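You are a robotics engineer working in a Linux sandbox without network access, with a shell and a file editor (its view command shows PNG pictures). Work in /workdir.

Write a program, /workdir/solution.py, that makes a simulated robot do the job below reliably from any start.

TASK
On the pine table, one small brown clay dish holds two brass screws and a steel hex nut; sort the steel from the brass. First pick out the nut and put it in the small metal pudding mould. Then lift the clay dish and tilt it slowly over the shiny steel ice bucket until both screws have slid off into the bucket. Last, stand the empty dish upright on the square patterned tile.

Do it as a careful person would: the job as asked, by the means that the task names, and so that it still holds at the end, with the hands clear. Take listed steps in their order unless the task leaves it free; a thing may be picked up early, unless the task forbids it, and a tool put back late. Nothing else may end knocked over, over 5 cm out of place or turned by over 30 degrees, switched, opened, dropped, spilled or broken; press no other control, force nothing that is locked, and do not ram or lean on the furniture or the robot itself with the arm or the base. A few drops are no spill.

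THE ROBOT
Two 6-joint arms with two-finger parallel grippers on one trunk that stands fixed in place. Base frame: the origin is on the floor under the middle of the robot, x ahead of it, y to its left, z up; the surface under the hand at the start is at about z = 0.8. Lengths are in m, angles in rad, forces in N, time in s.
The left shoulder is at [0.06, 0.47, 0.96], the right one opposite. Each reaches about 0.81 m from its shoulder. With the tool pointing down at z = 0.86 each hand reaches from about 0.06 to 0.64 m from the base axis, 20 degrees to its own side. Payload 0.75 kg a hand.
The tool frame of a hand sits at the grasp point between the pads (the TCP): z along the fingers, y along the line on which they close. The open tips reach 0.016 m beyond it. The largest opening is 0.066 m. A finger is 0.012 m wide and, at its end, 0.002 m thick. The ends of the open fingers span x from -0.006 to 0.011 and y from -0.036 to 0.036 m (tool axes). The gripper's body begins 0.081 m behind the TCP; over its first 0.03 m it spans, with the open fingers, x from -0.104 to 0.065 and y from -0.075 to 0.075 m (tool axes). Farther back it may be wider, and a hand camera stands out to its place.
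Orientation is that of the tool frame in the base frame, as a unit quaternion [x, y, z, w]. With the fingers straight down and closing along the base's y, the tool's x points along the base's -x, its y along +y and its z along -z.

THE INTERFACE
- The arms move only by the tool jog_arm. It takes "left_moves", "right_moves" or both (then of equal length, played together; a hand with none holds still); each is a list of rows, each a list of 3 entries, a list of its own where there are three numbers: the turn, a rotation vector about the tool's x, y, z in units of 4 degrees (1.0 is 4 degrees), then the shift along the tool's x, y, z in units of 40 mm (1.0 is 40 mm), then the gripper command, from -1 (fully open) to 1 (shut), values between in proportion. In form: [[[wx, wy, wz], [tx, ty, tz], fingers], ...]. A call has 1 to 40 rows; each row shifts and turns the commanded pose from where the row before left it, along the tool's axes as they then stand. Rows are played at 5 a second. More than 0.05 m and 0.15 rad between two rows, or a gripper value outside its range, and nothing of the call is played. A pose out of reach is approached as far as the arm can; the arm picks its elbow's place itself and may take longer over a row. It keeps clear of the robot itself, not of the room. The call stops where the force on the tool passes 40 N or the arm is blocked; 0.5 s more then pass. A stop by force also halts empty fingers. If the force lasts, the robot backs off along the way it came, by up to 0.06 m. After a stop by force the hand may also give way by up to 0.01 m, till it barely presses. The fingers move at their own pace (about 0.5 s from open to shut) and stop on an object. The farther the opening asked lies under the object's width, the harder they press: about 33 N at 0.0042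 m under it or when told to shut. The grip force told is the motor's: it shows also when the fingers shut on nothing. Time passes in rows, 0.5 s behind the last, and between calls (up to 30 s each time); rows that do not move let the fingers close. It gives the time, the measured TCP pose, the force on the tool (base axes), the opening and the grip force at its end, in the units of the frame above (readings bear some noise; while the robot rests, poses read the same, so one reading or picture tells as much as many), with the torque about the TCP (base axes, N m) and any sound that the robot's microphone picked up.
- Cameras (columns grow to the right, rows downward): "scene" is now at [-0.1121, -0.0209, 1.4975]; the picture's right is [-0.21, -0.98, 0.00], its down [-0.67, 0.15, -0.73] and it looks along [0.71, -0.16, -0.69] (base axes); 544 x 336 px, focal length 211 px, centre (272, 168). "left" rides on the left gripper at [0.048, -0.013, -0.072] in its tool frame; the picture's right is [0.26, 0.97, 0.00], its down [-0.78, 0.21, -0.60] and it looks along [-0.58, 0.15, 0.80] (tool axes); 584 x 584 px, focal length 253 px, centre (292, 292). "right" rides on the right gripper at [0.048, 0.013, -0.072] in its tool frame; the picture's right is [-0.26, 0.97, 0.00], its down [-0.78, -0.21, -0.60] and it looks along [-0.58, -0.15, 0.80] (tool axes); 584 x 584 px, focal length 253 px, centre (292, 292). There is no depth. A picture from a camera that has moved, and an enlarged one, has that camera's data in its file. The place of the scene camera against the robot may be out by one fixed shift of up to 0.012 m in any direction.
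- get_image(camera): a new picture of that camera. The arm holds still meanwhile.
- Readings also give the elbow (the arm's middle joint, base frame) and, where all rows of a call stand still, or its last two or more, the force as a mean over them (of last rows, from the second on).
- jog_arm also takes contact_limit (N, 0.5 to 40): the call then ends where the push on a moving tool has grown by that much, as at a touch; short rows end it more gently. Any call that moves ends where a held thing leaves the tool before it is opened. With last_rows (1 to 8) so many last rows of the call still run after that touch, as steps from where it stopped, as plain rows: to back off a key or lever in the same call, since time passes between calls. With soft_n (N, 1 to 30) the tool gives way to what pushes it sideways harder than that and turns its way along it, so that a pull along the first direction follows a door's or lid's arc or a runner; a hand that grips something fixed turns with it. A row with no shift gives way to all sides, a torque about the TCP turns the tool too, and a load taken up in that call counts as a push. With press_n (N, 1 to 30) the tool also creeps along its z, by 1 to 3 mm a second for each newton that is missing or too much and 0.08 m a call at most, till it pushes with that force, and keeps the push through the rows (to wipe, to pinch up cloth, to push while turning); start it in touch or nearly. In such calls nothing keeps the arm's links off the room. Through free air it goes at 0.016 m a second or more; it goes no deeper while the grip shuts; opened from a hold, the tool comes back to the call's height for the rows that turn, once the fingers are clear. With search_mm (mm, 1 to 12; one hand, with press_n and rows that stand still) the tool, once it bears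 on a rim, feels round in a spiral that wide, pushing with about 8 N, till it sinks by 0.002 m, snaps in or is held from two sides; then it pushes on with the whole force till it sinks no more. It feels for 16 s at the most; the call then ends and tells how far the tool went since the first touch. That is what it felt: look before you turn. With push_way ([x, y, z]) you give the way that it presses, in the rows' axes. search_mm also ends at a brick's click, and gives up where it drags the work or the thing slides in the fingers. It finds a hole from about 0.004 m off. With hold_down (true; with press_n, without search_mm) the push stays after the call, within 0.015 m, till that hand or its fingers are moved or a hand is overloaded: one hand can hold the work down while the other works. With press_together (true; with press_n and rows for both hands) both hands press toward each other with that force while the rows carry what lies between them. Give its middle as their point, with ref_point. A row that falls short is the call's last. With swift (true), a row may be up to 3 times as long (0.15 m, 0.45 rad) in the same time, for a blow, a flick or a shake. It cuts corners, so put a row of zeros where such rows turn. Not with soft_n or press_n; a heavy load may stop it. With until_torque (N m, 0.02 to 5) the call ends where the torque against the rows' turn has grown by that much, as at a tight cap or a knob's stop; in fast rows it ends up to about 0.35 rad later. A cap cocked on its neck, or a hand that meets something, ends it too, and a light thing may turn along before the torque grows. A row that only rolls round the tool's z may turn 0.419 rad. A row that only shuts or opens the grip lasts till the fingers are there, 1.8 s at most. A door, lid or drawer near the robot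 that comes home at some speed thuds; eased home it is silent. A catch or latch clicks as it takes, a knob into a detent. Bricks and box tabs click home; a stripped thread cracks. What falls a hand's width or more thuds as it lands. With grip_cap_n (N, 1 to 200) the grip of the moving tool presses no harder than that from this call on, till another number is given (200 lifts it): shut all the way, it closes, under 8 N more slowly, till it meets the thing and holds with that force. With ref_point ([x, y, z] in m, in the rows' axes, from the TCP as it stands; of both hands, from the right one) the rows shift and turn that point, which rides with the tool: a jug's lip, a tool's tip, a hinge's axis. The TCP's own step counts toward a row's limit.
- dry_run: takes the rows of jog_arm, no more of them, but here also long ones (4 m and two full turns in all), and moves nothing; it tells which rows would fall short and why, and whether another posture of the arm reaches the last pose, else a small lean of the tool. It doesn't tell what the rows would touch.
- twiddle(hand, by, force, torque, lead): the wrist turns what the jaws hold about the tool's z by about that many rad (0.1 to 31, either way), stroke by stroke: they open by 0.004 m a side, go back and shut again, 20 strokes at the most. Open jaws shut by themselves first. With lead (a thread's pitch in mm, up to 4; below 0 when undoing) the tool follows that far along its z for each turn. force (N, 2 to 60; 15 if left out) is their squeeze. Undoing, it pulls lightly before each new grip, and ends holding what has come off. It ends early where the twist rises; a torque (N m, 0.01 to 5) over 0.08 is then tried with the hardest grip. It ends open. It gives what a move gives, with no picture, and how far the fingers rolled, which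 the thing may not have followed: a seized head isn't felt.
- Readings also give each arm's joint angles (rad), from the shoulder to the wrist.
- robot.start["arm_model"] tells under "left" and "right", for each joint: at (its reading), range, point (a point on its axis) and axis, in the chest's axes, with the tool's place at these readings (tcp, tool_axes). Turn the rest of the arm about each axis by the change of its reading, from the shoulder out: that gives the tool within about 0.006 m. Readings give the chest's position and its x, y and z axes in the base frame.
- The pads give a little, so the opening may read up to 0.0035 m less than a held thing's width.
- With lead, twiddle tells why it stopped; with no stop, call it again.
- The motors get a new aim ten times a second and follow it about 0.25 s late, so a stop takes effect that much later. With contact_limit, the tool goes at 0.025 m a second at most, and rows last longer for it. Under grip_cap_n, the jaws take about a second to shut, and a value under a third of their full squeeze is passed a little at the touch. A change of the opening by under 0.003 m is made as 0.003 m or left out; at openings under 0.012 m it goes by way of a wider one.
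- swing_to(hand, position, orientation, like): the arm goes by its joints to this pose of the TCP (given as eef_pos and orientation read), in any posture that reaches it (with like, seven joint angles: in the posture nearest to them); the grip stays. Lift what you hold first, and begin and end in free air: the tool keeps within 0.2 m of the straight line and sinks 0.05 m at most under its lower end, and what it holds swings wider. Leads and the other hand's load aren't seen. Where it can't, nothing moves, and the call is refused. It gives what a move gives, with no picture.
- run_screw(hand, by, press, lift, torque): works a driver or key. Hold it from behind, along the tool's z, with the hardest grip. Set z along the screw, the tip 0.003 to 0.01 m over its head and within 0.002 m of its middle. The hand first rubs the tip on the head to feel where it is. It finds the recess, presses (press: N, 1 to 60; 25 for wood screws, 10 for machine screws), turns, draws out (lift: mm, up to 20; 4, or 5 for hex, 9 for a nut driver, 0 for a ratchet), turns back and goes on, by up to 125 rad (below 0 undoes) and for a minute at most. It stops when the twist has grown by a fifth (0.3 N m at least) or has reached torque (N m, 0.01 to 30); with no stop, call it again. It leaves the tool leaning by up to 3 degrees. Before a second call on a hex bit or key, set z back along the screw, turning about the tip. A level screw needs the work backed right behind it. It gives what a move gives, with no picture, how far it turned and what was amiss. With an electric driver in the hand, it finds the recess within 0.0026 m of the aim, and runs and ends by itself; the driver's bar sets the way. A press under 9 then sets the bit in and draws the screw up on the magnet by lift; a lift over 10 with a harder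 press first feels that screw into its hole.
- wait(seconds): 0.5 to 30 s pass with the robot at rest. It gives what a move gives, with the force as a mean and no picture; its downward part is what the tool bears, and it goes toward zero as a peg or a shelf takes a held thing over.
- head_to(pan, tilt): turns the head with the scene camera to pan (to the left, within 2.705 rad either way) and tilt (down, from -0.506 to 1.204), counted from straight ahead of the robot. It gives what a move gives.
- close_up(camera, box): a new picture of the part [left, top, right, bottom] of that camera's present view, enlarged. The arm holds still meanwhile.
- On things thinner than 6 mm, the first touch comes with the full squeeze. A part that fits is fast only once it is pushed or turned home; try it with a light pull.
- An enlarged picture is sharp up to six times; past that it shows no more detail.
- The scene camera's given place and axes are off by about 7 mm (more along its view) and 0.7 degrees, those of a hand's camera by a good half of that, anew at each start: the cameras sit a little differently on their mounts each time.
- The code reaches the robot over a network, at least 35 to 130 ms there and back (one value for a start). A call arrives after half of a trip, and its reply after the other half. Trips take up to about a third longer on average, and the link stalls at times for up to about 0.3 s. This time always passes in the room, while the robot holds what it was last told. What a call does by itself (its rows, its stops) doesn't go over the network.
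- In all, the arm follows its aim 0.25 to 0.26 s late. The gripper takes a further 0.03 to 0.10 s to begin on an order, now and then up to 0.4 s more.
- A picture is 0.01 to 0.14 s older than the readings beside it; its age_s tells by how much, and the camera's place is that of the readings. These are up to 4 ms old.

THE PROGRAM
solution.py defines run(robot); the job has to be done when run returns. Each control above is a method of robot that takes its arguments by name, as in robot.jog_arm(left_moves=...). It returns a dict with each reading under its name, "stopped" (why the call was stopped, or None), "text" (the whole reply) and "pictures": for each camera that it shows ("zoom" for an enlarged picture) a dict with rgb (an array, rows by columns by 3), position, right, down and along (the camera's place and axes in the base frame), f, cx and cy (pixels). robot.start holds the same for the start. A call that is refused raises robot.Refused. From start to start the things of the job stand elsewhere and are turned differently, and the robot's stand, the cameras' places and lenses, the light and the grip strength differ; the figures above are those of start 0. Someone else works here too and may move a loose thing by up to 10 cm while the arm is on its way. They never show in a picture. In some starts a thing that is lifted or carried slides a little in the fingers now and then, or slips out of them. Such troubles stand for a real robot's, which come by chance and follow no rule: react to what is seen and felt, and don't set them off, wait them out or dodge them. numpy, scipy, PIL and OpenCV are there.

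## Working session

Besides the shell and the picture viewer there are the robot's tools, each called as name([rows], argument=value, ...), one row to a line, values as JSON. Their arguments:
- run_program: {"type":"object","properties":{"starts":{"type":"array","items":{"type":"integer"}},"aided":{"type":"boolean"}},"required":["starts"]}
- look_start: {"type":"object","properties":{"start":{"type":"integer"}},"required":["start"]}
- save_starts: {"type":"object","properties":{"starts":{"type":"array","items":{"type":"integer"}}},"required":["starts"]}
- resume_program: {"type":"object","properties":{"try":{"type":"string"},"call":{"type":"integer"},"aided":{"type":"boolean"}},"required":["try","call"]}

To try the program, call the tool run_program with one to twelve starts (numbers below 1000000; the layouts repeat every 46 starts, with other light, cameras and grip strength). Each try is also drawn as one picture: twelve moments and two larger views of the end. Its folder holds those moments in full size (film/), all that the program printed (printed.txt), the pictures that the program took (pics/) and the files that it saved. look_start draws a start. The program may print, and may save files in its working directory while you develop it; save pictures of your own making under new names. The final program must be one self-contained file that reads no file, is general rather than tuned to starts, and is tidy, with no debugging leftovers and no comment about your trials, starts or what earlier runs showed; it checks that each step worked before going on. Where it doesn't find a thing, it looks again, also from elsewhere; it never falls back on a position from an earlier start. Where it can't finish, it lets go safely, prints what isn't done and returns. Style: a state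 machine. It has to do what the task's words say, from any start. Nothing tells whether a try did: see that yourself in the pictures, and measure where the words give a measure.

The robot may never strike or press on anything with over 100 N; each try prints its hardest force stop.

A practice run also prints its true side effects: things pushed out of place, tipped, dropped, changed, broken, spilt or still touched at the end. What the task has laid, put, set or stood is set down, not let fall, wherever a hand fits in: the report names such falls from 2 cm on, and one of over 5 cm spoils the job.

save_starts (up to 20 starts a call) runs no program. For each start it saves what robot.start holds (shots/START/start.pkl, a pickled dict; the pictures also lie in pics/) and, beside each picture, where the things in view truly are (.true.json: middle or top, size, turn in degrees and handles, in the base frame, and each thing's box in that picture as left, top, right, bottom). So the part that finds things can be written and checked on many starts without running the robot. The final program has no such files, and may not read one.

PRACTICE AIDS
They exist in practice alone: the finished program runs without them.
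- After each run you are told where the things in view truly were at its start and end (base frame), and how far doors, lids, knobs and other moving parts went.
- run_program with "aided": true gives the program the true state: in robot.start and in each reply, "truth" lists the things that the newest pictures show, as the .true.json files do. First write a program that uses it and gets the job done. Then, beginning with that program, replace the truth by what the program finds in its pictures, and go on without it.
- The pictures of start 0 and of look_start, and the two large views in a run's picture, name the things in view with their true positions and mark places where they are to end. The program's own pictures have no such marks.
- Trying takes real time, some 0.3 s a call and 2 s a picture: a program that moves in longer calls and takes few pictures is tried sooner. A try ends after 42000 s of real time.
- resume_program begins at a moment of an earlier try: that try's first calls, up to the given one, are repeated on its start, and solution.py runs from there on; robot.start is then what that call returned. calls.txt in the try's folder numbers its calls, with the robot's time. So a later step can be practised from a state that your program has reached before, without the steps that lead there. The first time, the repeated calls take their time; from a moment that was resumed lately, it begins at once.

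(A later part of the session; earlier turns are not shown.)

```bash
cd /workdir && cat src/50_plan.py
```

```text
# ---------------------------------------------------------------- planning

JOINT_LOW = np.array([-2.6, -1.7, 0.1, -2.8, 0.3, -2.7])
JOINT_HIGH = np.array([2.6, 1.17, 3.0, 2.8, 2.1, 2.7])
LONGEST_STRETCH = 0.592
NUT_GAP, RIM_GAP = 0.027, 0.026
WALL_LEAN = np.radians(14)
YAWS = degrees(0, 350, 10)
TILTS = degrees(0, 120, 15)
HAND_OVER_COST = 4.0
CLEAR_Z = 0.965  # a hand at this height passes over all the things


@dataclass
class Choice:
    """A way to do one step; an infinite cost says that there is none."""
    cost: float
    arm: Arm = None
    pose: tuple = None
    details: tuple = None


def cheapest(choices):
    return min(choices, key=lambda choice: choice.cost, default=Choice(np.inf))


def without(things, *kinds):
    return {kind: place for kind, place in things.items() if kind not in kinds}


def excess(value, free, scale):
    return (np.maximum(value - free, 0) / scale) ** 2


def finger_points(gap, backs):
    """The outer corners of both fingers at these distances behind the tip, in tool axes."""
    back, front, sign = combinations(backs, [0, 1], [-1, 1])
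    x = np.where(front, 0.006 + 0.2 * back, -0.004 - 0.34 * back)
    return np.stack([x, sign * (gap / 2 + 0.0015 + 0.43 * back), -back], -1)


def body_balls(arm, q, gap, hold=None):
    """Centres and radii of balls that stand for hand, forearm and a held dish."""
    fingers = finger_points(gap, [0.0, 0.006, 0.013, 0.022, 0.033, 0.047, 0.065])
    balls = [[*point, 0.0] for point in fingers]
    balls += [[x, y, -0.11, 0.018] for x in (-0.02, 0.012) for y in (-0.06, -0.02, 0.02, 0.06)]
    balls += [[0.05, 0, -0.102, 0.025], [-0.06, 0, -0.125, 0.03], [-0.09, 0, -0.125, 0.03], [0, 0, -0.16, 0.04]]
    if hold is not None:
        shell = np.vstack([ring(0.012, 0.0, 3), ring(0.03, 0.0, 8), ring(0.051, 0.0, 12), ring(0.06, 0.03, 16)])
        balls += [[*point, 0.0] for point in (shell - hold[0]) @ hold[1]]
    balls = np.array(balls)
    tip, axes = arm.pose_at(q)
    wrist = tip - apply(axes, WRIST_TO_TIP)
    forearm = wrist[..., None, :] + np.linspace(0, 1, 6)[:, None] * (elbow_of(arm.side, q) - wrist)[..., None, :]
    centres = np.concatenate([tip[..., None, :] + balls[:, :3] @ inverse(axes), forearm], -2)
    return centres, np.r_[balls[:, 3], np.full(6, 0.04)]


def clearance(balls, things):
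    """The least room between the balls and the things, which are round and may be hollow."""
    centres, radii = balls
    least = np.full(centres.shape[:-2], 1.0)
    for kind, place in things.items():
        shape, offset = SHAPES[kind], centres - place
        r, z = length(offset[..., :2]), offset[..., 2]
        room = np.hypot(np.maximum(r - shape.reach, 0), np.maximum(z - shape.height, 0))
        room += np.minimum(np.maximum(r - shape.reach, z - shape.height), 0)
        if shape.hollow:
            room = np.maximum(room, np.interp(z, [0, shape.height], shape.hollow) - r)
        least = np.minimum(least, (room - radii).min(-1))
    return least


def posture_cost(q, stretch):
    cost = excess(stretch, 0.53, 0.035) + excess(stretch, 0.575, 0.007)
    cost += excess(-q[..., 4], -0.65, 0.3) + excess(q[..., 4], 1.9, 0.3) + excess(np.abs(q[..., 5]), 1.2, 1.5)
    folded = (np.abs(q[..., 5]) > 2.0) & (q[..., 4] > 1.3)
    barred = (stretch > LONGEST_STRETCH) | (q < JOINT_LOW).any(-1) | (q > JOINT_HIGH).any(-1) | folded
    return np.where(barred, np.inf, cost)


def pose_cost(arm, pose, gap, things, margin=0.008):
    """How awkward these poses are for the arm, and how near they bring it to the things and the table."""
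    q, stretch = arm.joints(pose)
    cost = posture_cost(q, stretch)
    able = np.isfinite(cost)
    centres, radii = body_balls(arm, q[able], gap)
    headroom = (centres[..., radii > 0, 2] - radii[radii > 0]).min(-1) - TABLE_Z
    room = np.minimum(clearance((centres, radii), things), headroom)
    cost[able] += np.where(room < margin, np.inf, excess(-room, -0.03, 0.015))
    return cost


def litter_room(pose, points, litter):
    """The least level distance from these tool points to small loose things."""
    if not len(litter):
        return np.full(pose[0].shape[:-1], 1.0)
    placed = pose[0][..., None, :] + points @ inverse(pose[1])
    return cKDTree(litter[:, :2]).query(placed[..., :2])[0].min(-1)


def pitched(yaw, pitch):
    """Tool axes with the fingers down and closing across the yaw, the wrist leaning back by the pitch."""
    return about(2, yaw) @ about(1, np.pi - pitch)


def park_pose(arm, yaw=0.0):
    return np.array([0.3, SHOULDER[arm.side][1], 1.15]), pitched(yaw, 0.0)


def lookouts(arm):
    """Poses from which the hand's camera overlooks the arm's half of the table."""
    side = np.sign(SHOULDER[arm.side][1])
    return [(np.array([0.42, side * y, 1.05]), pitched(0.0, 0.15)) for y in (0.38, 0.14)]


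def best_pose(arm, cost, pose, *details):
    best = np.unravel_index(np.argmin(cost), cost.shape)
    return Choice(cost[best], arm, (pose[0][best], pose[1][best]), tuple(detail[best] for detail in details))


def waiting_pose(arm, things):
    """A pose out of the scene camera's way but over the table, with the load turned about the vertical only."""
    x, yaw = combinations(np.arange(0.38, 0.57, 0.03), degrees(-45, 45, 15))
    tips = np.stack([x, np.full_like(x, 0.9 * SHOULDER[arm.side][1]), np.full_like(x, CLEAR_Z)], -1)
    pose = tips, about(2, yaw - arm.q[0]) @ arm.pose[1]
    return best_pose(arm, pose_cost(arm, pose, arm.gap, things) + length(arm.joints(pose)[0] - arm.q), pose).pose


def peer_down(arm, place, things):
    """A pose that has the hand's camera straight over a place and looking down past the fingers."""
    spin, pitch, height = combinations(YAWS, degrees(0, 50, 10), [CLEAR_Z, CLEAR_Z + 0.03])
    axes = pitched(bearing(place - SHOULDER[arm.side]), pitch) @ about(2, spin)
    tip = (place - axes @ arm.eye) * [1, 1, 0] + height[:, None] * UP
    off_gaze, off_tip = (np.arccos(-(axes @ way)[:, 2]) for way in (arm.gaze, -arm.eye / length(arm.eye)))
    cost = pose_cost(arm, (tip, axes), arm.gap, things) + excess(off_gaze, 0.55, 0.08) + excess(-off_tip, -0.4, 0.08)
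    return best_pose(arm, cost, (tip, axes))


def pinch(arm, part, things, like=None, shunned=()):
    """A grip on a small part, with the finger ends on the ground beside it."""
    yaw, pitch, ahead, aside = combinations(degrees(0, 354, 6), degrees(-20, 45, 5), [0, 0.002, 0.004, 0.006], [-0.002, 0, 0.002])
    period = np.pi / 3 if part.kind == "nut" else np.pi
    skew = (yaw + period / 2) % period - period / 2
    yaw = yaw + part.across + np.pi / 2
    axes = pitched(yaw, pitch)
    tip = part.place + ahead[:, None] * heading(yaw) + aside[:, None] * axes[..., 1]
    tip = tip + 0.005 * np.abs(np.sin(pitch))[:, None] * UP
    cost = pose_cost(arm, (tip, axes), NUT_GAP, without(things, "dish") if part.in_dish else things, 0.002)
    cost += (pitch / 0.5) ** 2 + (skew / 0.4) ** 2 + 100 * np.abs(aside) + ((ahead - 0.009 * np.sin(pitch)) / 0.003) ** 2
    if part.in_dish:
        room = clearance(body_balls(arm, arm.joints((tip, axes))[0], NUT_GAP), {"dish": things["dish"]})
        cost += np.where(room < 0.001, np.inf, excess(-room, -0.008, 0.004))
    sweep = np.vstack([finger_points(gap, [0.0, 0.004]) for gap in (NUT_GAP - 0.007, NUT_GAP)])
    cost += excess(-litter_room((tip, axes), np.vstack([sweep, sweep * [0, 1, 1]]), part.litter), -0.005, 0.002)
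    if like is not None:
        cost += length(turn_of(axes @ like.T)) ** 2
    for failed in shunned:
        cost += 3 * np.exp(-(length(turn_of(axes @ failed.T)) / 0.3) ** 2)
    return best_pose(arm, cost, (tip, axes))


def drop_in(arm, vessel, things):
    """A pose inside the mould or the dish that leaves room to open, and from which a small part comes down gently."""
    yaw, pitch, height, shift = combinations(YAWS, degrees(0, 30, 5), [0.01, 0.0135, 0.017], np.arange(5) * 0.004)
    tip = things[vessel] + (SHAPES[vessel].floor + height)[:, None] * UP + shift[:, None] * heading(yaw)
    pose = tip, pitched(yaw, pitch)
    cost = pose_cost(arm, pose, 0.022, without(things, vessel)) + (pitch / 0.5) ** 2 + (height / 0.012) ** 2
    room = clearance(body_balls(arm, arm.joints(pose)[0], 0.022), {vessel: things[vessel]})
    cost += np.where(room < 0.003, np.inf, excess(-room, -0.008, 0.0025))
    return best_pose(arm, cost, pose)


def rim_holds(arm):
    """Tool poses in the dish's frame that pinch its wall, and how much each is disliked."""
    pitch, flip = combinations(np.radians([-45, -37, -28, -19, -10, 0, 10, 19, 28, 37, 45]), [1, -1])
    wall = about(1, WALL_LEAN)
    axes = wall @ about(0, pitch) @ pitched(flip * np.pi / 2, 0.0)
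    tip = np.array([0.0537, 0.0, 0.023]) + axes[..., 2] * (0.013 / np.cos(pitch))[:, None]
    tip[:, 2] += 0.002 * ramp(np.abs(pitch), 0.45, 0.8)
    in_view = (axes[:, 0, 1] < 0) == (arm.side == "left")
    return facing(tip, axes), (pitch / 0.35) ** 2 + np.where(in_view, 0.0, 1.0)


def holding(hold, place, frame):
    """The tool pose that has a dish, held in this way, at this place and in these axes."""
    return place + apply(frame, hold[0]), frame @ hold[1]


def held_place(hold, pose):
    """Where the thing is that a tool in this pose holds in this way."""
    return pose[0] - pose[1] @ hold[1].T @ hold[0]


def facing(tip, axes):
    """A hold on the dish, turned about the dish's axis so that the grip lies on its x axis."""
    back = about(2, -bearing(tip))
    return apply(back, tip), back @ axes


def stand_costs(arm, holds, place, things, litter=()):
    """Costs and poses, by hold and yaw, for a hand that holds a thing standing at this place."""
    pose = holding((holds[0][..., None, :], holds[1][..., None, :, :]), place, about(2, YAWS))
    tips = np.vstack([finger_points(RIM_GAP, [0.0, 0.006]), [[0, 0, 0]]])
    return pose_cost(arm, pose, RIM_GAP, things) + excess(-litter_room(pose, tips, litter), -0.006, 0.004), pose


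def rim_grip(arm, things, litter, onward, like=None):
    """A grip on the dish's wall; onward tells for each hold what the rest of the way would cost."""
    cost, pose = stand_costs(arm, rim_holds(arm)[0], things["dish"], without(things, "dish"), things["dish"] + litter)
    cost = cost + onward[:, None]
    if like is not None:
        cost += length(turn_of((pose[1] @ like.T).reshape(-1, 3, 3))).reshape(cost.shape) ** 2
    return best_pose(arm, cost, pose)


def goal_costs(arm, goal, things):
    """The holds that the arm can take on what is bound for this goal, and the cost of bringing it there with each."""
    if goal in ("mould", "dish"):
        pitch = degrees(0, 40, 10)
        return (np.zeros((len(pitch), 3)), pitched(0.0, pitch)), (pitch / 0.5) ** 2 + drop_in(arm, goal, things).cost
    holds, dislike = rim_holds(arm)
    if goal == "bucket":
        return holds, dislike + [pour(arm, hold, things).cost for hold in zip(*holds)]
    return holds, dislike + stand_costs(arm, holds, on_tile(things), without(things, "dish", "tile"))[0].min(1)


def on_tile(things):
    return things["tile"] + SHAPES["tile"].height * UP


def free_spots(things, radius, front):
    """Places between the two arms where the table has room for a thing of this radius, and how cramped each is."""
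    x, y = combinations(np.arange(front + radius, 0.62, 0.02), np.arange(-0.24, 0.25, 0.02))
    spots = np.stack([x, y, np.full_like(x, TABLE_Z)], -1)
    room = np.min([level(spots - place) - SHAPES[kind].reach - radius for kind, place in things.items()], 0)
    kept = room >= min(0.012, room.max())
    return spots[kept], np.where(room < 0.012, np.inf, excess(-room, -0.06, 0.025))[kept]


def pour_poses(arm, hold, bucket, lip, way, slack, tilt):
    """Tool poses that tip the dish towards the bearing `way` over the spot of its rim at the angle `lip`."""
    lip, way, slack, tilt = np.broadcast_arrays(lip, way, slack, tilt)
    frame = about(2, way) @ about(1, tilt) @ about(2, -lip)
    edge = bucket + (SHAPES["bucket"].height + 0.02) * UP - 0.012 * heading(way)
    edge = edge + np.maximum(0.033 * np.cos(tilt) - 0.006 * np.sin(tilt), 0)[..., None] * UP
    edge = edge + 0.008 * np.maximum(np.cos(tilt), 0)[..., None] * UP
    early = np.clip(1 - tilt / np.radians(65), 0, 1)
    edge = edge + (slack * early)[..., None] * heading(bearing(SHOULDER[arm.side] - bucket))
    return holding(hold, edge - apply(frame, 0.057 * heading(lip) + 0.033 * UP), frame)


def pour(arm, hold, things):
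    lip, way, slack = combinations(degrees(110, 250, 17.5), degrees(0, 345, 15), [0.0, 0.035, 0.07])
    pose = pour_poses(arm, hold, things["bucket"], lip[:, None], way[:, None], slack[:, None], TILTS)
    q, stretch = arm.joints(pose)
    able = np.isfinite(posture_cost(q, stretch)).all(1) & (np.abs(np.diff(q, axis=1)).max((1, 2)) < 0.7)
    cost = np.full(len(lip), np.inf)
    cost[able] = pose_cost(arm, (pose[0][able], pose[1][able]), 0.005, without(things, "dish"), 0.012).max(1)
    cost += ((lip - np.pi) / 1.5) ** 2 + (slack / 0.1) ** 2
    return best_pose(arm, cost, (pose[0][:, 0], pose[1][:, 0]), lip, way, slack)


def raised(arm, q, height):
    """The posture with the wrist brought up to this height, drawn in where the arm is too short."""
    tip, axes = forward(arm.side, q)
    wrist = tip - apply(axes, WRIST_TO_TIP) - SHOULDER[arm.side]
    longest = max(length(wrist), 0.56)
    wrist[2] += max(height - tip[2], 0)
    wrist[:2] *= min(1, np.sqrt(max(longest ** 2 - wrist[2] ** 2, 0.01)) / length(wrist[:2]))
    return joints_for(arm.side, SHOULDER[arm.side] + wrist + apply(axes, WRIST_TO_TIP), axes)[0]


def leg(arm, start, end, step, hold):
    """Postures from one to another; a held dish is kept as level as it is at the two ends."""
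    tips, axes = forward(arm.side, np.array([start, end]))
    count = int(1.2 * max(length(tips[1] - tips[0]) / step, np.abs(end - start).max() / (4 * step))) + 1
    share = np.arange(1, count + 1)[:, None] / count
    share = (share + (1 - np.cos(np.pi * share)) / 2) / 2
    q = start + (end - start) * share
    if hold is None:
        return q
    normals = axes @ hold[1][2]
    tip, axes = forward(arm.side, q)
    wanted = normals[0] + (normals[1] - normals[0]) * share
    righted = swing(axes @ hold[1][2], wanted / length(wanted)[:, None]) @ axes
    return joints_for(arm.side, tip + apply(righted - axes, WRIST_TO_TIP), righted)[0]


def route(arm, goal, things):
    """Postures that lead to the goal pose: straight if that is clear, else over the top."""
    start, end, gap = arm.q, arm.joints(goal)[0], arm.gap
    hold = arm.dish_hold
    step = 0.035 if hold is None else 0.02
    least = clearance(body_balls(arm, np.array([start, end]), gap, hold), things).min() - 0.002
    heights = forward(arm.side, np.array([start, end]))[0][:, 2]
    ways = []
    for height in [0.0, *np.arange(heights.min() + 0.02, 1.12, 0.02)]:
        stops = [start, raised(arm, start, height), raised(arm, end, height), end]
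        legs = [leg(arm, a, b, step, hold) for a, b in zip(stops, stops[1:]) if np.abs(b - a).max() > 0.001]
        path = np.vstack([start, *legs])
        centres, radii = body_balls(arm, path, gap, hold)
        lowest = (centres[..., 2] - radii).min(-1)
        smooth = np.abs(np.diff(path, axis=0)).max(initial=0) < 0.4 and np.abs(path[:, 5]).max() < 2.95
        if smooth and lowest.min() > min(lowest[0], lowest[-1], TABLE_Z + 0.04) - 0.003:
            ways.append((clearance((centres, radii), things).min(), path))
            if ways[-1][0] > min(least, 0.025):
                return path
    room, path = max(ways, key=lambda way: round(way[0] / 0.003), default=(-1.0, None))
    if room < min(least, 0.004):
        raise Setback(f"there is no clear way for the {arm.side} arm")
    return path


def stand_off(arm, target, axes, things):
    """A pose well clear of everything, from which the hand's camera sees the target."""
    back = target - 0.11 * axes[:, 2]
    for height in max(back[2], TABLE_Z + 0.14) + np.arange(0, 0.11, 0.02):
        pose = at_height(back, height), axes
        if clearance(body_balls(arm, arm.joints(pose)[0], NUT_GAP), things) > 0.03:
            break
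    return within_reach(arm, pose)


def within_reach(arm, pose):
    """The pose, drawn in towards the shoulder if it would stretch the arm too far."""
    wrist = (pose[0] - arm.lean @ pose[1] @ WRIST_TO_TIP - SHOULDER[arm.side]) * [1, 1, 0]
    return pose[0] - wrist / length(wrist) * 1.15 * max(arm.joints(pose)[1] - 0.57, 0), pose[1]
```

```bash
cd /workdir && cat src/40_vision.py
```

```text
# ---------------------------------------------------------------- seeing

LEAST_SCORE = {"dish": 0.6, "mould": 0.65, "bucket": 0.6, "tile": 0.35}


def ramp(value, low, high):
    return np.clip((value - low) / (high - low), 0, 1).astype(np.float32)


class View:
    """A picture with its camera, its colour measures and a mask of what the robot does not hide."""

    def __init__(self, picture):
        self.eye, self.focal = np.array(picture["position"], float), picture["f"]
        self.middle = np.array([picture["cx"], picture["cy"]]) - 0.5
        left, _, right = np.linalg.svd(np.array([picture["right"], picture["down"], picture["along"]]))
        self.axes = left @ right
        colours = np.moveaxis(cv2.GaussianBlur(picture["rgb"].astype(np.float32), (0, 0), 0.7), -1, 0)
        self.hue = (colours[1] - colours[2]) / np.maximum(colours[0] - colours[2], 45)  # from red (0) to yellow (1)
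        red, green, blue = np.log(colours + 6)
        redness, self.yellow = red - green, green - blue
        wood = (redness > 0.05) & (redness < 0.4) & (self.yellow > 0.22) & (self.yellow < 0.65) & (green > 4.4)
        typical = [np.median(image[wood]) for image in (redness, self.yellow, green)] if wood.any() else (0.26, 0.45, 5.1)
        wood_red, wood_yellow, wood_light = typical
        off_red = np.where(colours[0] > 245, np.maximum(redness - wood_red, 0), redness - wood_red)  # glare clips red
        self.wood = 1 - ramp(np.hypot(off_red, (self.yellow - wood_yellow) / 2), 0.08, 0.2)
        self.light = green - np.float32(wood_light)
        self.clay = ramp(redness - wood_red, 0.04, 0.24)
        self.grey = 1 - ramp(np.hypot(redness - 0.03, self.yellow - 0.02), 0.12, 0.36)
        self.white = self.grey * ramp(self.light, -0.45, -0.05)
        self.cool = blue - red
        self.blue = ramp(self.cool, 0.0, 0.25)
        self.seen = np.ones(green.shape, np.float32)
        self.tip, self.lean = None, np.eye(3)

    def straighten(self, lean):
        """Turns a hand camera about the hand's tip, so that what seemed to lean like this stands upright."""
        self.eye, self.axes, self.lean = self.tip + (self.eye - self.tip) @ lean, self.axes @ lean, self.lean @ lean

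    def project(self, points):
        local = (points - self.eye) @ self.axes.T
        return np.clip(self.middle + self.focal * local[..., :2] / np.maximum(local[..., 2:], 0.004), -4000, 4000)

    def sample(self, image, pixels):
        """The image's values at these pixels, zero outside it."""
        flat = pixels.reshape(-1, 2).astype(np.float32)
        padded = np.pad(flat, ((0, -len(flat) % 1024), (0, 0))).reshape(-1, 1024, 2)
        return cv2.remap(image, padded, None, cv2.INTER_LINEAR).ravel()[:len(flat)].reshape(pixels.shape[:-1])

    def at(self, image, points):
        return self.sample(image, self.project(points))

    def crossing(self, points, z):
        """Where the lines of sight to these points cross a height."""
        return self.eye + (points - self.eye) * (z - self.eye[2]) / (points[..., 2:] - self.eye[2])

    def covers(self, place, radius, height, points):
        """Which of the points are in line with an upright cylinder."""
        crossings = [self.crossing(points, place[2] + z) for z in np.linspace(0, height, 8)]
        return level(np.array(crossings) - place).min(0) < radius

    def clear_of(self, things, points):
        """Which of the points none of these things hides or stands on."""
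        return ~np.any([self.covers(place, SHAPES[kind].reach + 0.004, SHAPES[kind].height, points)
                        for kind, place in things.items()], 0)

    def under(self, things, points):
        """Which of the points these things stand on, or hide close behind them."""
        return np.any([~self.clear_of({kind: place}, points) & (level(points - place) < SHAPES[kind].reach + 0.04)
                       for kind, place in things.items()], 0)

    def mean(self, image, pixels):
        """The mean over the visible pixels of each row, and the share of them that is visible."""
        weight = self.sample(self.seen, pixels)
        return (self.sample(image, pixels) * weight).sum(-1) / (weight.sum(-1) + 1e-3), weight.mean(-1)

    def hide_balls(self, centres, radii):
        for pixel, radius in zip(self.project(centres), self.focal * radii / length(centres - self.eye)):
            cv2.circle(self.seen, tuple(pixel.astype(int).tolist()), int(1.1 * radius), 0, -1)

    def hide(self, points):
        cv2.fillConvexPoly(self.seen, cv2.convexHull(self.project(points).astype(np.int32)), 0)


def outline(view, points):
    """Stations on the outline of a convex body: the two points that each lies between, its share, its normal."""
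    pixels = view.project(points)
    first = cv2.convexHull(pixels.astype(np.float32), returnPoints=False).ravel()
    second = np.roll(first, -1)
    sides = pixels[second] - pixels[first]
    ends = np.r_[0, np.cumsum(np.minimum(length(sides), 300) + 1e-6)]
    along = np.linspace(0, ends[-1], int(np.clip(ends[-1] / 5, 24, 300)), endpoint=False)
    side = np.searchsorted(ends, along, "right") - 1
    normals = sides[side] @ [[0, -1], [1, 0]] / (length(sides[side])[:, None] + 1e-9)
    return first[side], second[side], ((along - ends[side]) / np.diff(ends)[side])[:, None], normals


def find_edges(view, image, pixels, normals, span):
    """Where the image falls most steeply along each normal, whether it does, and whether that place is in view."""
    steps = np.arange(-span - 3, span + 3.01, 0.5)
    probes = pixels[:, None] + steps[:, None] * normals[:, None]
    values = view.sample(image, probes)
    visible = (view.sample(view.seen, probes) > 0.99) & np.isfinite(values)
    visible = cv2.erode(visible.astype(np.uint8), np.ones((1, 11), np.uint8)) > 0
    fall = (-2 * gaussian_filter1d(np.nan_to_num(values), 2.0, order=1) * visible)[:, 6:-6]
    steps = steps[6:-6]
    best = np.clip(np.argmax(fall * np.exp(-0.5 * (steps / span) ** 2), 1), 1, len(steps) - 2)
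    before, peak, after = (fall[np.arange(len(best)), best + shift] for shift in (-1, 0, 1))
    found = (peak > 0.04) & (before > 0) & (after > 0) & (before + after < 2 * peak)
    offset = steps[best] + 0.25 * np.clip((before - after) / np.minimum(before - 2 * peak + after, -1e-9), -2, 2)
    return pixels + offset[:, None] * normals, found, visible[:, visible.shape[1] // 2]


def fit_outlines(view, bodies, images, start, spread, spans):
    """Moves a model till the outlines of bodies(state) lie on edges of the images.

    Returns the state and the share of the first body's visible outline that then lies on an edge.
    """
    state, spread = np.array(start, float), np.array(spread)
    for span in spans:
        matches, visible = [], []
        for points, image in zip(bodies(state), images):
            first, second, share, normals = outline(view, points)
            pixels = view.project(points[first] * (1 - share) + points[second] * share)
            edges, found, in_view = find_edges(view, image, pixels, normals, span)
            matches.append((first[found], second[found], share[found], normals[found], edges[found]))
            visible.append(in_view.sum())

        def misses(trial):
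            return np.concatenate([((view.project(points[i] * (1 - w) + points[j] * w) - edges) * normals).sum(1)
                                   for points, (i, j, w, normals, edges) in zip(bodies(trial), matches)])

        for _ in range(4):
            miss = misses(state)
            slopes = np.stack([(misses(state + 1e-3 * step) - miss) / 1e-3 for step in np.diag(spread)], 1)
            weights = 0.25 / (1 + (miss / max(1.0, span / 3)) ** 2) ** 2
            state -= spread * np.linalg.solve(slopes.T @ (slopes * weights[:, None]) + np.eye(len(state)),
                                              slopes.T @ (weights * miss) + (state - start) / spread)
    tolerance = max(2.0, 0.0015 * view.focal / length(bodies(state)[0] - view.eye).mean())
    return state, (np.abs(misses(state)[:len(matches[0][0])]) < tolerance).sum() / max(visible[0], 16)


def likeness(view, body, image, places):
    """How well the body's silhouette, at each place, is filled and not exceeded by the image."""
    pixels = view.project(places[:, None] + body)
    directions = ring(1.0, 0.0, 16)[:, :2]
    border = np.take_along_axis(pixels, np.argmax(pixels @ directions.T, 1)[..., None], 1)
    centre = border.mean(1, keepdims=True)
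    inside, inside_seen = view.mean(image, np.hstack([centre + (border - centre) * k for k in (0.3, 0.65, 0.88)]))
    outside, outside_seen = view.mean(image, np.hstack([centre + (border - centre) * k for k in (1.12, 1.25)]))
    return (inside - outside) * ramp(np.minimum(inside_seen, outside_seen), 0.1, 0.35)


def places_round(centre, radius, step, heights=(0.0,)):
    offsets = np.stack(combinations(*[np.arange(-radius, radius + step / 2, step)] * 2, heights), -1)
    return centre + offsets[length(offsets[:, :2]) <= radius]


def silhouette(kind, count=48):
    """Points whose hull is what shows of a thing in its telling colour."""
    rings = {"dish": [(0.0512, 0.0), (0.0602, 0.0285), (0.0575, 0.033)], "mould": [(0.0375, 0.049)],
             "bucket": [(0.0625, 0.118)], "tile": [(0.046, 0.008)]}[kind]
    return np.vstack([ring(radius, z, count) for radius, z in rings])


def telling_image(view, kind):
    return {"dish": view.clay, "tile": np.maximum(view.white, view.blue)}.get(kind, view.grey)


def score(view, kind, places):
    """How much the picture looks as if a thing of this kind stood at each place (at best about 1)."""
    def around(image, radii):
        spots = np.vstack([ring(radius, SHAPES[kind].height, 12) for radius in radii])
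        return view.mean(image, view.project(places[:, None] + spots))[0]

    value = likeness(view, silhouette(kind, 16), telling_image(view, kind), places)
    star, glaze = [0.011, 0.015], [0.028, 0.034]  # radii of the tile's blue star and of the white round it
    if kind == "tile":
        value *= ramp(around(view.white, glaze), 0.5, 0.85)
        value *= ramp(around(view.light, glaze) - around(view.light, star), 0.0, 0.12)
        value *= ramp(around(view.cool, star) - around(view.cool, glaze), -0.02, 0.06)
    if kind == "mould":
        value *= ramp(around(view.white, glaze), 0.95, 0.75)
    if kind == "bucket":
        value *= ramp(around(ramp(view.light, -0.4, -0.9), [0.015, 0.03, 0.04]), 0.0, 0.3)
    return value


def likeliest(view, kind, places):
    """The three places, well apart, at which a thing of this kind seems most likely to stand."""
    scores = score(view, kind, places)
    for _ in range(3):
        place = places[np.argmax(scores)]
        yield place
        scores[length(places - place) < 0.06] = -1


def locate(view, kind, places):
    """Where among these places a thing of this kind stands, or None."""
    scores = score(view, kind, places)
    if scores.max() < LEAST_SCORE[kind]:
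        return None
    view.note = scores.max(), 0
    place = places[np.argmax(scores)]
    place = places[(scores > 0.9 * scores.max()) & (level(places - place) < 0.02)].mean(0)
    if kind in ("tile", "bucket"):
        return place
    body = silhouette(kind)
    fits = [fit_outlines(view, lambda s: [s + body], [telling_image(view, kind)], start, [0.02] * 3, (10, 6, 4, 3))
            for start in place + np.outer([0, -0.04, 0.04], view.eye - place)]
    state, share = max(fits, key=lambda each: each[1])
    view.note = scores.max(), share
    middle = body[:, 2].mean() * UP
    return view.crossing(state + middle, place[2] + middle[2]) - middle if share > 0.5 else None


def align(view, kind, expected, radius):
    """Fits the dish or the mould in a hand's view and straightens the view by it.  Returns its place, or None."""
    def fit(start, shapes, images, spans):
        return fit_outlines(view, lambda s: [s[:3] + shape @ turn(s[3:]).T for shape in shapes], images, start,
                            [0.02, 0.02, 0.01, 0.05, 0.05, 1e-5], spans)

    shape, image = silhouette(kind), telling_image(view, kind)
    places = places_round(expected, radius, radius / 10, (-0.008, 0, 0.008))
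    likeliest = places[np.argmax(score(view, kind, places))]
    fits = [fit(np.r_[start, 0, 0, 0], [shape], [image], (*wide, 24, 16, 10, 6, 4, 3))
            for start, wide in ((expected, ()), (expected, (60, 40)), (likeliest, ()))]
    state, share = max(fits, key=lambda each: each[1])
    if kind == "dish":
        mouth = view.project(state[:3] + ring(0.051, SHAPES[kind].height) @ turn(state[3:]).T).astype(np.int32)
        inside = cv2.fillConvexPoly(np.full_like(image, np.nan), cv2.convexHull(mouth), 1) * -view.yellow
        state, share = fit(state, [shape, ring(0.046, DISH_FLOOR)], [image, inside], (10, 6, 4, 3))
    view.note = [each[1] for each in fits] + [share]
    if share < 0.5:
        return None
    view.straighten(turn(state[3:]))
    return view.tip + (state[:3] - view.tip) @ turn(state[3:])


def finger_body(gap, sign, backs, pad=0.0):
    """Corners of a stretch of one finger, from the tip in tool axes."""
    back, front, outer = combinations(backs, [0, 1], [0, 1])
    x = np.where(front, 0.006 + 0.2 * back + pad, -0.004 - 0.34 * back - pad)
    y = gap / 2 + np.where(outer, 0.0015 + 0.44 * back + pad, 0.093 * back - pad)
    return np.stack([x, sign * y, pad - back], -1)


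def camera_error(view, pose, gap):
    """By how much, in tool axes, the fingers show shifted in their own camera; None if they can't be made out."""
    tip, axes = pose
    dark = 1 - np.exp(view.light / 2)
    shifts = places_round(np.zeros(3), 0.014, 0.001)
    ends = [finger_body(gap, sign, [0, 0.02]) @ axes.T for sign in (-1, 1)]
    shift = shifts[np.argmax(sum(likeness(view, end, dark, tip + shifts @ axes.T) for end in ends))]
    view.seen[:] = 0
    for end in ends:
        centre = view.project(tip + axes @ shift + end[:4].mean(0))
        cv2.circle(view.seen, tuple(centre.astype(int).tolist()), int(0.28 * view.focal), 1, -1)
    fingers = [finger_body(gap, sign, [0, 0.04]) for sign in (-1, 1)]
    shift, share = fit_outlines(view, lambda s: [tip + (finger + s) @ axes.T for finger in fingers], [dark] * 2,
                                shift, [0.005] * 3, (10, 6, 4, 3))
    view.note = share
    return shift if share > 0.6 else None


def level_grid(centre, radius, step=0.001):
    offsets = np.arange(-radius, radius + step / 2, step)
    return centre + np.stack([*np.meshgrid(offsets, offsets, indexing="ij"), np.zeros((len(offsets),) * 2)], -1)


def shrunk(mask, cells):
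    return cv2.erode(mask.astype(np.uint8), np.ones((cells, cells), np.uint8)) > 0


def resemblance(view, earlier, kind, place):
    """How well what the dark arms and the dish leave in sight of a thing matches an earlier view (NaN if too little)."""
    height, radius = SHAPES[kind].height, level(silhouette(kind)).max()
    cells = level_grid(place + height / 2 * UP, radius + height * 0.7)
    free, details = view.covers(place, radius, height, cells), []
    enough = 0.12 * free.sum()
    for each in (view, earlier):
        hiding = np.maximum(each.grey * (each.light < -0.3), each.clay * (kind != "dish"))
        free &= shrunk(shrunk(each.at(hiding, cells) > 0.5, 6) == 0, 20)
        light = each.at(each.light, cells)
        details.append(cv2.GaussianBlur(light, (0, 0), 1.5) - cv2.GaussianBlur(light, (0, 0), 4))
    view.note = free.sum(), details, free
    return np.corrcoef(details[0][free], details[1][free])[0, 1] if free.sum() > enough else np.nan


def hexagon(angle):
    return NUT_WIDTH / np.sqrt(3) * heading(angle + degrees(30, 330, 60))


def find_nut(view, ground, radius, depth_doubt=1e-5):
    """The nut, if it lies flat near this point of the ground; the ground's height is known within depth_doubt."""
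    step = 0.0007
    places = level_grid(ground + NUT_HEIGHT * UP, radius + 0.014, step)
    flat = view.at(view.white * view.seen, places)
    x, y = np.meshgrid(*[np.arange(-20, 21) * step] * 2, indexing="ij")
    angles, scores = degrees(0, 55, 5), []
    for angle in angles:
        across = np.abs(np.stack([x, y, 0 * x], -1) @ heading(angle + degrees(0, 120, 60)).T).max(-1)
        face, rim, hole = (across < 0.008) & (across > 0.005), (across > 0.0092) & (across < 0.012), across < 0.003
        pattern = face / face.sum() - rim / rim.sum() - 0.5 * hole / hole.sum()
        scores.append(cv2.filter2D(flat, -1, pattern.astype(np.float32), borderType=cv2.BORDER_CONSTANT))
    best = np.unravel_index(np.argmax(scores), np.shape(scores))
    view.note = np.max(scores),
    if np.max(scores) < 0.38:
        return None
    state, share = fit_outlines(view, lambda s: [s[:3] + hexagon(s[3])], [view.white],
                                np.r_[places[best[1:]], angles[best[0]]], [0.01, 0.01, depth_doubt, 0.2], (5, 4, 3))
    view.note = np.max(scores), share
    return Part("nut", state[:3] - NUT_HEIGHT * UP, state[3] + np.pi / 6)


def patches(cells, image, edge, core):
    """The points of each small patch, no mere line, in which the image passes one level and partly a higher one."""
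    mask = cv2.morphologyEx((image > edge).astype(np.uint8), cv2.MORPH_OPEN, np.ones((3, 3), np.uint8))
    labels = cv2.connectedComponents(cv2.dilate(mask, np.ones((4, 4), np.uint8)))[1] * mask
    sizes, cores = (np.bincount(labels.ravel(), weights.ravel()) for weights in (mask, mask * (image > core)))
    return [cells[labels == label] for label in np.flatnonzero((sizes > 60) & (sizes < 480) & (cores > 0.1 * sizes))]


def metal(view, cells):
    """How much each cell of a millimetre grid looks like steel, and like a thin piece of brass."""
    yellow = cv2.GaussianBlur(view.at(view.yellow, cells), (0, 0), 0.8)
    return np.array([view.at(view.grey * (view.light > -0.6), cells),
                     cv2.morphologyEx(yellow, cv2.MORPH_TOPHAT, np.ones((13, 13), np.uint8))])


def loose_parts(view, cells, bare, least_brass, before=0.0):
    """The nuts and screws, however they lie, on those cells that should be bare, less what was there before."""
    steel, brass = (metal(view, cells) - before) * (bare & shrunk(view.at(view.seen, cells) > 0.99, 7))
    found = [("nut", points) for points in patches(cells, steel, 0.5, 0.8)]
    found += [("screw", points) for points in patches(cells, brass, 0.1, least_brass)]
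    parts = []
    for kind, points in found:
        axes = np.linalg.svd(points[:, :2] - points[:, :2].mean(0), full_matrices=False)[2]
        short, long = np.sort(np.ptp(points[:, :2] @ axes.T, axis=0))
        centre = points.mean(0)
        view.note = getattr(view, "note", []) + [(kind, len(points), round(long * 1e3), round(short * 1e3), centre[:2].round(3).tolist())]
        shaped = short > 0.0055 and (long < 0.03 if kind == "nut" else 0.017 < long < 0.075)
        if shaped and bareness(view, centre[None], 0.035)[0] > 0.5:
            litter = np.vstack([points[:0], *[other for _, other in found if other is not points]])
            parts.append(Part(kind, centre - 0.003 * UP, bearing(axes[1]), litter=litter))
    return parts


def floor_in_sight(view, kind, place):
    """A millimetre grid just over a vessel's floor, and which of its cells the camera sees through the mouth."""
    shape = SHAPES[kind]
    cells = level_grid(place + (shape.floor + 0.003) * UP, shape.hollow[1])
    through = level(view.crossing(cells, place[2] + shape.height) - place) < shape.hollow[1] - 0.001
    return cells, through & (level(cells - place) < shape.hollow[0] + 0.003) & (view.at(view.seen, cells) > 0.99)


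def find_brass(view, dish):
    """Points, a millimetre apart, that brass covers in the dish."""
    cells, in_sight = floor_in_sight(view, "dish", dish)
    hue = view.at(view.hue, cells)
    clay = np.percentile(view.at(view.hue, dish + np.vstack([ring(0.047, 0.012), ring(0.05, 0.022)])), 88)
    view.note = clay, np.percentile(hue[in_sight], 98) if in_sight.any() else 0
    brass = in_sight & (hue > clay + 0.09) & (view.at(view.yellow, cells) > 0.45)
    labels = cv2.connectedComponents(cv2.dilate(brass.astype(np.uint8), np.ones((2, 2), np.uint8)))[1] * brass
    return cells[brass & (np.bincount(labels.ravel())[labels] >= 20)]


def holds_nut(view, mould):
    """Whether the mould's floor has a small spot that is darker than all round it, as a nut's hole is."""
    cells, in_sight = floor_in_sight(view, "mould", mould)
    pits = cv2.morphologyEx(view.at(view.light, cells), cv2.MORPH_BLACKHAT, np.ones((13, 13), np.uint8))
    pits *= shrunk(in_sight, 5) & (level(cells - mould) < 0.02)
    view.note = in_sight.sum(), np.sort(pits.ravel())[-20]
    return (pits > 0.25).sum() >= 20


def stands_on_tile(view, first, things):
    """Whether the dish stands where the tile was last seen, with no more than the tile's corners showing."""
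    cells = level_grid(things["dish"], 0.11)
    showing = (view.at(np.maximum(view.grey, view.blue), cells) > 0.5) & (level(cells - things["dish"]) > 0.08)
    showing &= shrunk(first.at(first.wood, cells) > 0.5, 7) & view.clear_of(without(things, "tile"), cells)
    view.note = showing.sum()
    return level(things["dish"] - things["tile"]) < 0.018 and showing.sum() < 100


def table_front(view, beyond):
    """How near the table's top reaches, going towards the robot from this distance."""
    x, y = np.meshgrid(np.arange(beyond, 0.1, -0.004), np.arange(-0.3, 0.3, 0.01), indexing="ij")
    light = view.at(view.light, np.stack([x, y, np.full_like(x, TABLE_Z)], -1))
    dark = np.median(light, 1) < np.median(light[:5]) - 0.2
    return x[np.argmax(np.convolve(np.r_[dark, [True] * 3], np.ones(3), "valid") == 3) - 1, 0]


def bareness(view, spots, radius, movable=None):
    """The share of plain table round each spot; what lies under the movable things counts as table."""
    points = spots[:, None] + np.vstack([ring(radius * share, 0.0, 16) for share in (0.4, 0.7, 1.0)])
    return np.maximum(view.at(view.wood, points), view.under(movable or {}, points)).mean(1)


def hand_view(picture, pose, gap, error, lean):
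    view = View(picture)
    view.tip, view.eye = pose[0], view.eye - pose[1] @ error
    for sign in (-1, 1):
        view.hide(pose[0] + finger_body(gap, sign, [0, 0.065], 0.0012) @ pose[1].T)
        view.hide(pose[0] + finger_body(gap, sign, [0.055, 0.08], 0.002) @ pose[1].T)
    view.straighten(lean)
    return view
```

```bash
cd /workdir && cat src/20_kin.py dev/debug.py lg.sh sm.sh; ls runs | tail -20
```

```text
# ---------------------------------------------------------------- geometry and kinematics

SHOULDER = {"left": np.array([0.06, 0.47, 0.96]), "right": np.array([0.06, -0.47, 0.96])}
UPPER_ARM, UPPER_BEND, FOREARM = np.hypot(0.3, 0.0595), np.arctan2(0.0595, 0.3), 0.3
WRIST_TO_TCP = np.array([0.0, 0.0, 0.1998])
TCP_TO_TIP = np.array([0.003, 0.0, 0.016])  # a hand's "tip" is the point midway between its finger ends
WRIST_TO_TIP = WRIST_TO_TCP + TCP_TO_TIP
FULL_GAP = 0.066


def turn(vector):
    """Rotation matrices for rotation vectors (any leading shape)."""
    vector = np.asarray(vector, float)
    return Rotation.from_rotvec(vector.reshape(-1, 3)).as_matrix().reshape(vector.shape[:-1] + (3, 3))


def turn_of(matrix):
    return Rotation.from_matrix(matrix).as_rotvec()


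def swing(first, second):
    """The shortest rotations that take the first unit vectors into the second."""
    axis = np.cross(first, second)
    sine = np.maximum(length(axis), 1e-12)
    return turn(axis * (np.arctan2(sine, (first * second).sum(-1)) / sine)[..., None])


def about(axis, angle):
    """Rotation matrices about coordinate axis 0, 1 or 2."""
    angle = np.asarray(angle, float)
    matrix = np.zeros(angle.shape + (3, 3))
    i, j = (axis + 1) % 3, (axis + 2) % 3
    matrix[..., axis, axis] = 1
    matrix[..., i, i] = matrix[..., j, j] = np.cos(angle)
    matrix[..., j, i] = np.sin(angle)
    matrix[..., i, j] = -matrix[..., j, i]
    return matrix


def apply(matrix, vector):
    return (matrix @ np.asarray(vector, float)[..., None])[..., 0]


def inverse(matrix):
    return np.swapaxes(matrix, -1, -2)


def length(vector):
    return np.linalg.norm(vector, axis=-1)


def level(vector):
    """The length of a vector's level part."""
    return length(vector[..., :2])


def heading(angle):
    angle = np.asarray(angle, float)
    return np.stack([np.cos(angle), np.sin(angle), np.zeros_like(angle)], -1)


def bearing(vector):
    return np.arctan2(vector[..., 1], vector[..., 0])


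def at_height(point, z):
    return np.array([point[0], point[1], z])


def ring(radius, z, count=48):
    return radius * heading(np.arange(count) * 2 * np.pi / count) + z * UP


def combinations(*axes):
    """All combinations of the given values, one flat array per axis."""
    return [grid.ravel() for grid in np.meshgrid(*axes, indexing="ij")]


def degrees(first, last, step):
    return np.radians(np.arange(first, last + step / 2, step))


def elbow_of(side, q):
    return SHOULDER[side] + apply(about(2, q[..., 0]) @ about(1, q[..., 1]), [0.0595, 0.0, 0.3])


def forward(side, q):
    """Tip position and tool axes for the joint angles q."""
    forearm = about(2, q[..., 0]) @ about(1, q[..., 1] + q[..., 2])
    axes = forearm @ about(2, q[..., 3]) @ about(1, q[..., 4]) @ about(2, q[..., 5])
    return elbow_of(side, q) + FOREARM * forearm[..., 2] + apply(axes, WRIST_TO_TIP), axes


def joints_for(side, tip, axes):
    """Joint angles (elbow up, wrist unflipped) and the distance from the shoulder to the wrist."""
    wrist = tip - apply(axes, WRIST_TO_TIP) - SHOULDER[side]
    stretch = length(wrist)
    cosine = np.clip((stretch ** 2 - UPPER_ARM ** 2 - FOREARM ** 2) / (2 * UPPER_ARM * FOREARM), -1, 1)
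    bend = np.arccos(cosine)
    lean = np.arctan2(length(wrist[..., :2]), wrist[..., 2])
    lean = lean - np.arctan2(FOREARM * np.sin(bend), UPPER_ARM + FOREARM * cosine)
    waist = bearing(wrist)
    rest = inverse(about(2, waist) @ about(1, lean + bend)) @ axes
    q = [waist, lean - UPPER_BEND, bend + UPPER_BEND, np.arctan2(rest[..., 1, 2], rest[..., 0, 2]),
         np.arccos(np.clip(rest[..., 2, 2], -1, 1)), np.arctan2(rest[..., 2, 1], -rest[..., 2, 0])]
    return np.stack(q, -1), stretch


def blend(start, end, step, angle):
    """Poses on the straight way from one pose to another, the first left out."""
    rotation = turn_of(end[1] @ start[1].T)
    count = int(max(1, np.ceil(length(end[0] - start[0]) / step), np.ceil(length(rotation) / angle)))
    return [(start[0] + (end[0] - start[0]) * t, turn(rotation * t) @ start[1])
            for t in np.arange(1, count + 1) / count]


def lifted(pose, height):
    return pose[0] + height * UP, pose[1]


# ================= debug hooks
import pickle as _pk, functools as _ft, traceback as _tb
np.set_printoptions(precision=3,suppress=True,linewidth=200)
SHOOT=False
_LOG=open('log.txt','w');_DATA=[];_J={}
def P(*a): print(*a,file=_LOG,flush=True)
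_SH={'small clay dish':'D','flan mould':'M','ice bucket':'B','tile coaster':'T','hex nut':'N','brass screw':'S'}
def _tr(r): return ' '.join('%s(%.3f,%.3f,%.3f t%d)'%(_SH[t['name']],*t['centre'],t['tilt']) for t in r.get('truth',[]) if t['name'] in _SH)
_call=Link.call
def _c(self,control,**kw):
    r=_call(self,control,**kw);self.n=getattr(self,'n',0)+1
    if r.get('stopped'): P('    STOP',self.n,r['stopped'][:110])
    h=[l for l in r['text'].split('\n') if l.startswith('heard')]
    if h: P('    ',self.n,h)
    if r.get('pictures'):
        j=_J['j'];self.last=r
        _DATA.append(dict(n=self.n,state=_J.get('s'),cam=kw.get('camera'),rd={k:v for k,v in self.reading.items() if k not in('pictures','truth')},r=r,things=dict(j.things),
            arms={a.side:dict(lean=a.lean,offset=a.offset,err=a.camera_error,load=a.load,hold=a.hold) for a in j.arms}))
    return r
Link.call=_c
def _wrap(cls,name,after=None,before=None):
    f=getattr(cls,name)
    @_ft.wraps(f)
    def g(self,*a,**k):
        if before: before(self,*a,**k)
        try: r=f(self,*a,**k)
        except Setback as e:
            if not getattr(e,'told',0): P('  !! SETBACK in',name,':',e);e.told=1
            raise
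        if after: after(self,r,*a,**k)
        return r
    setattr(cls,name,g)
def _enter(n):
    def b(j):
        _J['s']=n;P('%s #%d t=%.0f'%(n.upper(),getattr(j.link,'n',0),j.link.reading['clock']),j.arm.side if j.arm else '')
    return b
_deg=lambda R:np.degrees(turn_of(R)).round(1)
_mm=lambda v:(np.asarray(v)*1000).round(1)
def _plan(j,r): P('  plan',r.__name__,j.arm.side,'cost %.1f'%j.plan.cost,'tilt %.0f'%np.degrees(np.arccos(-j.plan.pose[1][2,2])),'stretch %.3f'%j.arm.joints(j.plan.pose)[1])
for n in ['survey','seek_nut','choose_pinch','pick_part','choose_way','hand_over','put_part','choose_dish_grip','pick_dish','pour_screws','stand_dish','count_screws','recover','give_up']+[n for n in globals().get('_MORE',[])]:
    if hasattr(Job,n): _wrap(Job,n,before=_enter(n),after=_plan if n.startswith('choose') else None)
_wrap(Job,'find_things',lambda j,r:P('  seen',{k:v[:2].round(3).tolist() for k,v in j.things.items()},'\n  true',_tr(j.link.last)))
_wrap(Job,'sight',lambda j,r,kind,*a:P('  sight#%d'%j.link.n,kind,'off',_mm(j.arm.offset),'lean',_deg(j.arm.lean)[:2],np.round(r.note,2)))
_wrap(Job,'look_for',lambda j,r,kind,c,rad:P('  look#%d'%j.link.n,kind,None if r[1] is None else _mm(r[1]-c)[:2]) if rad>0.1 and (r[1] is None or length(r[1]-c)>0.004) else 0)
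def _fw(name,fmt):
    f=globals()[name]
    def g(*a,**k):
        r=f(*a,**k);t=fmt(r,*a,**k)
        if t: P('   ',name,t)
        return r
    globals()[name]=g
_fw('find_brass',lambda r,*a:'%d'%len(r) if len(r) and _J['j'].pours else None)
_fw('resemblance',lambda r,v,e,kind,p:'%s %.2f %d'%(kind,r,v.note[0]))
_fw('holds_nut',lambda r,v,m:'%s %d %.2f'%(r,*v.note))
_fw('stands_on_tile',lambda r,v,f,t:'%s %d %s'%(r,v.note,_mm(t['dish']-t['tile'])))
_fw('find_nut',lambda r,v,g,*a:'%s %s'%(None if r is None else (_mm(r.place-g),round(np.degrees(r.across))),np.round(v.note,2)))
_lp=loose_parts
def loose_parts(v,c,b,l,*a):
    v.note=[];r=_lp(v,c,b,l,*a)
    if v.note: P('    loose#%d'%_J['j'].link.n,v.note,'->',[(p.kind,p.place[:2].round(3).tolist()) for p in r])
    return r
_wrap(Job,'sight_load',lambda j,r:P('  load#%d'%j.link.n,'off',_mm(j.arm.offset),'was',_mm(_J['o']),_tr(j.link.last)),lambda j:_J.update(o=j.arm.offset))
def _pre(a,g):
    if g==0: a.link.call('get_image',camera=a.side);P('  pre#%d'%a.link.n,_tr(a.link.last))
def _post(a,r,g):
    if g==0: a.link.call('get_image',camera=a.side);P('  post#%d'%a.link.n,_tr(a.link.last))
if SHOOT: _wrap(Arm,'set_gap',_post,_pre)
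_wrap(Job,'check_hold',lambda j,r:P('  hold#%d'%j.link.n,'poured',j.poured,_mm(j.arm.hold[0]),'up in tool',j.arm.hold[1][2].round(2),'gap',j.arm.gap,_tr(j.link.last)))
_wrap(Arm,'set_gap',lambda a,r,g:P('  gap#%d %.3f -> %.4f'%(a.link.n,g,a.gap),a.link.reading[a.side+'_grasp_force'],'tip',a.pose[0].round(4)))
def _gl(a,r,pose,step=0.008,learn=True):
    if not learn: P('  glide#%d miss'%a.link.n,_mm(a.pose[0]-pose[0]),'F',a.link.reading[a.side+'_wrist_force'])
_wrap(Arm,'glide',_gl)
def run(robot):
    j=_J['j']=Job(robot)
    try: j.run()
    except Exception: P(_tb.format_exc());raise
    finally:
        P('END t=%.0f'%j.link.reading['clock'],j.nut_sorted,j.poured,j.dish_stood,j.setbacks)
        if j.setbacks and j.dish_stood: print(j.setbacks)
        _pk.dump(_DATA,open('log.pkl','wb'))
#!/bin/sh
# lg.sh run from to : compact log
sed -n "${2:-1},${3:-400}p" /workdir/runs/$1/log.txt | grep -v '^  true\|^  seen' | sed -E 's/ [MBT]\([^)]*\)//g' | cut -c1-${W:-190}
#!/bin/sh
# sm.sh run... : one-line story
for r in "$@"; do echo "== $r"; grep '^[A-Z]\|FAULT\|SETB\|STOP\|heard\|fake\|holds_nut\|stands_on\|Error' /workdir/runs/$r/log.txt | grep -v '^CHOOSE\|^RECOVER' | sed -E 's/ t=[0-9]+//; s/ tip .*//; s/stopped in row//; s/; the commanded.*//; s/ \(the readings.*//; s/ (left|right)$//;s/!! SETBACK in/!!/' | tr '\n' '|' | sed 's/  */ /g' | cut -c1-${W:-900}; echo; done
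021_start28
022_start29
023_start32
023_start35
024_start107
024_start119
024_start124
024_start127
024_start128
024_start132
024_start135
024_start136
024_start137
024_start98
025_start138
025_start151
025_start161
025_start168
025_start175
025_start183
```

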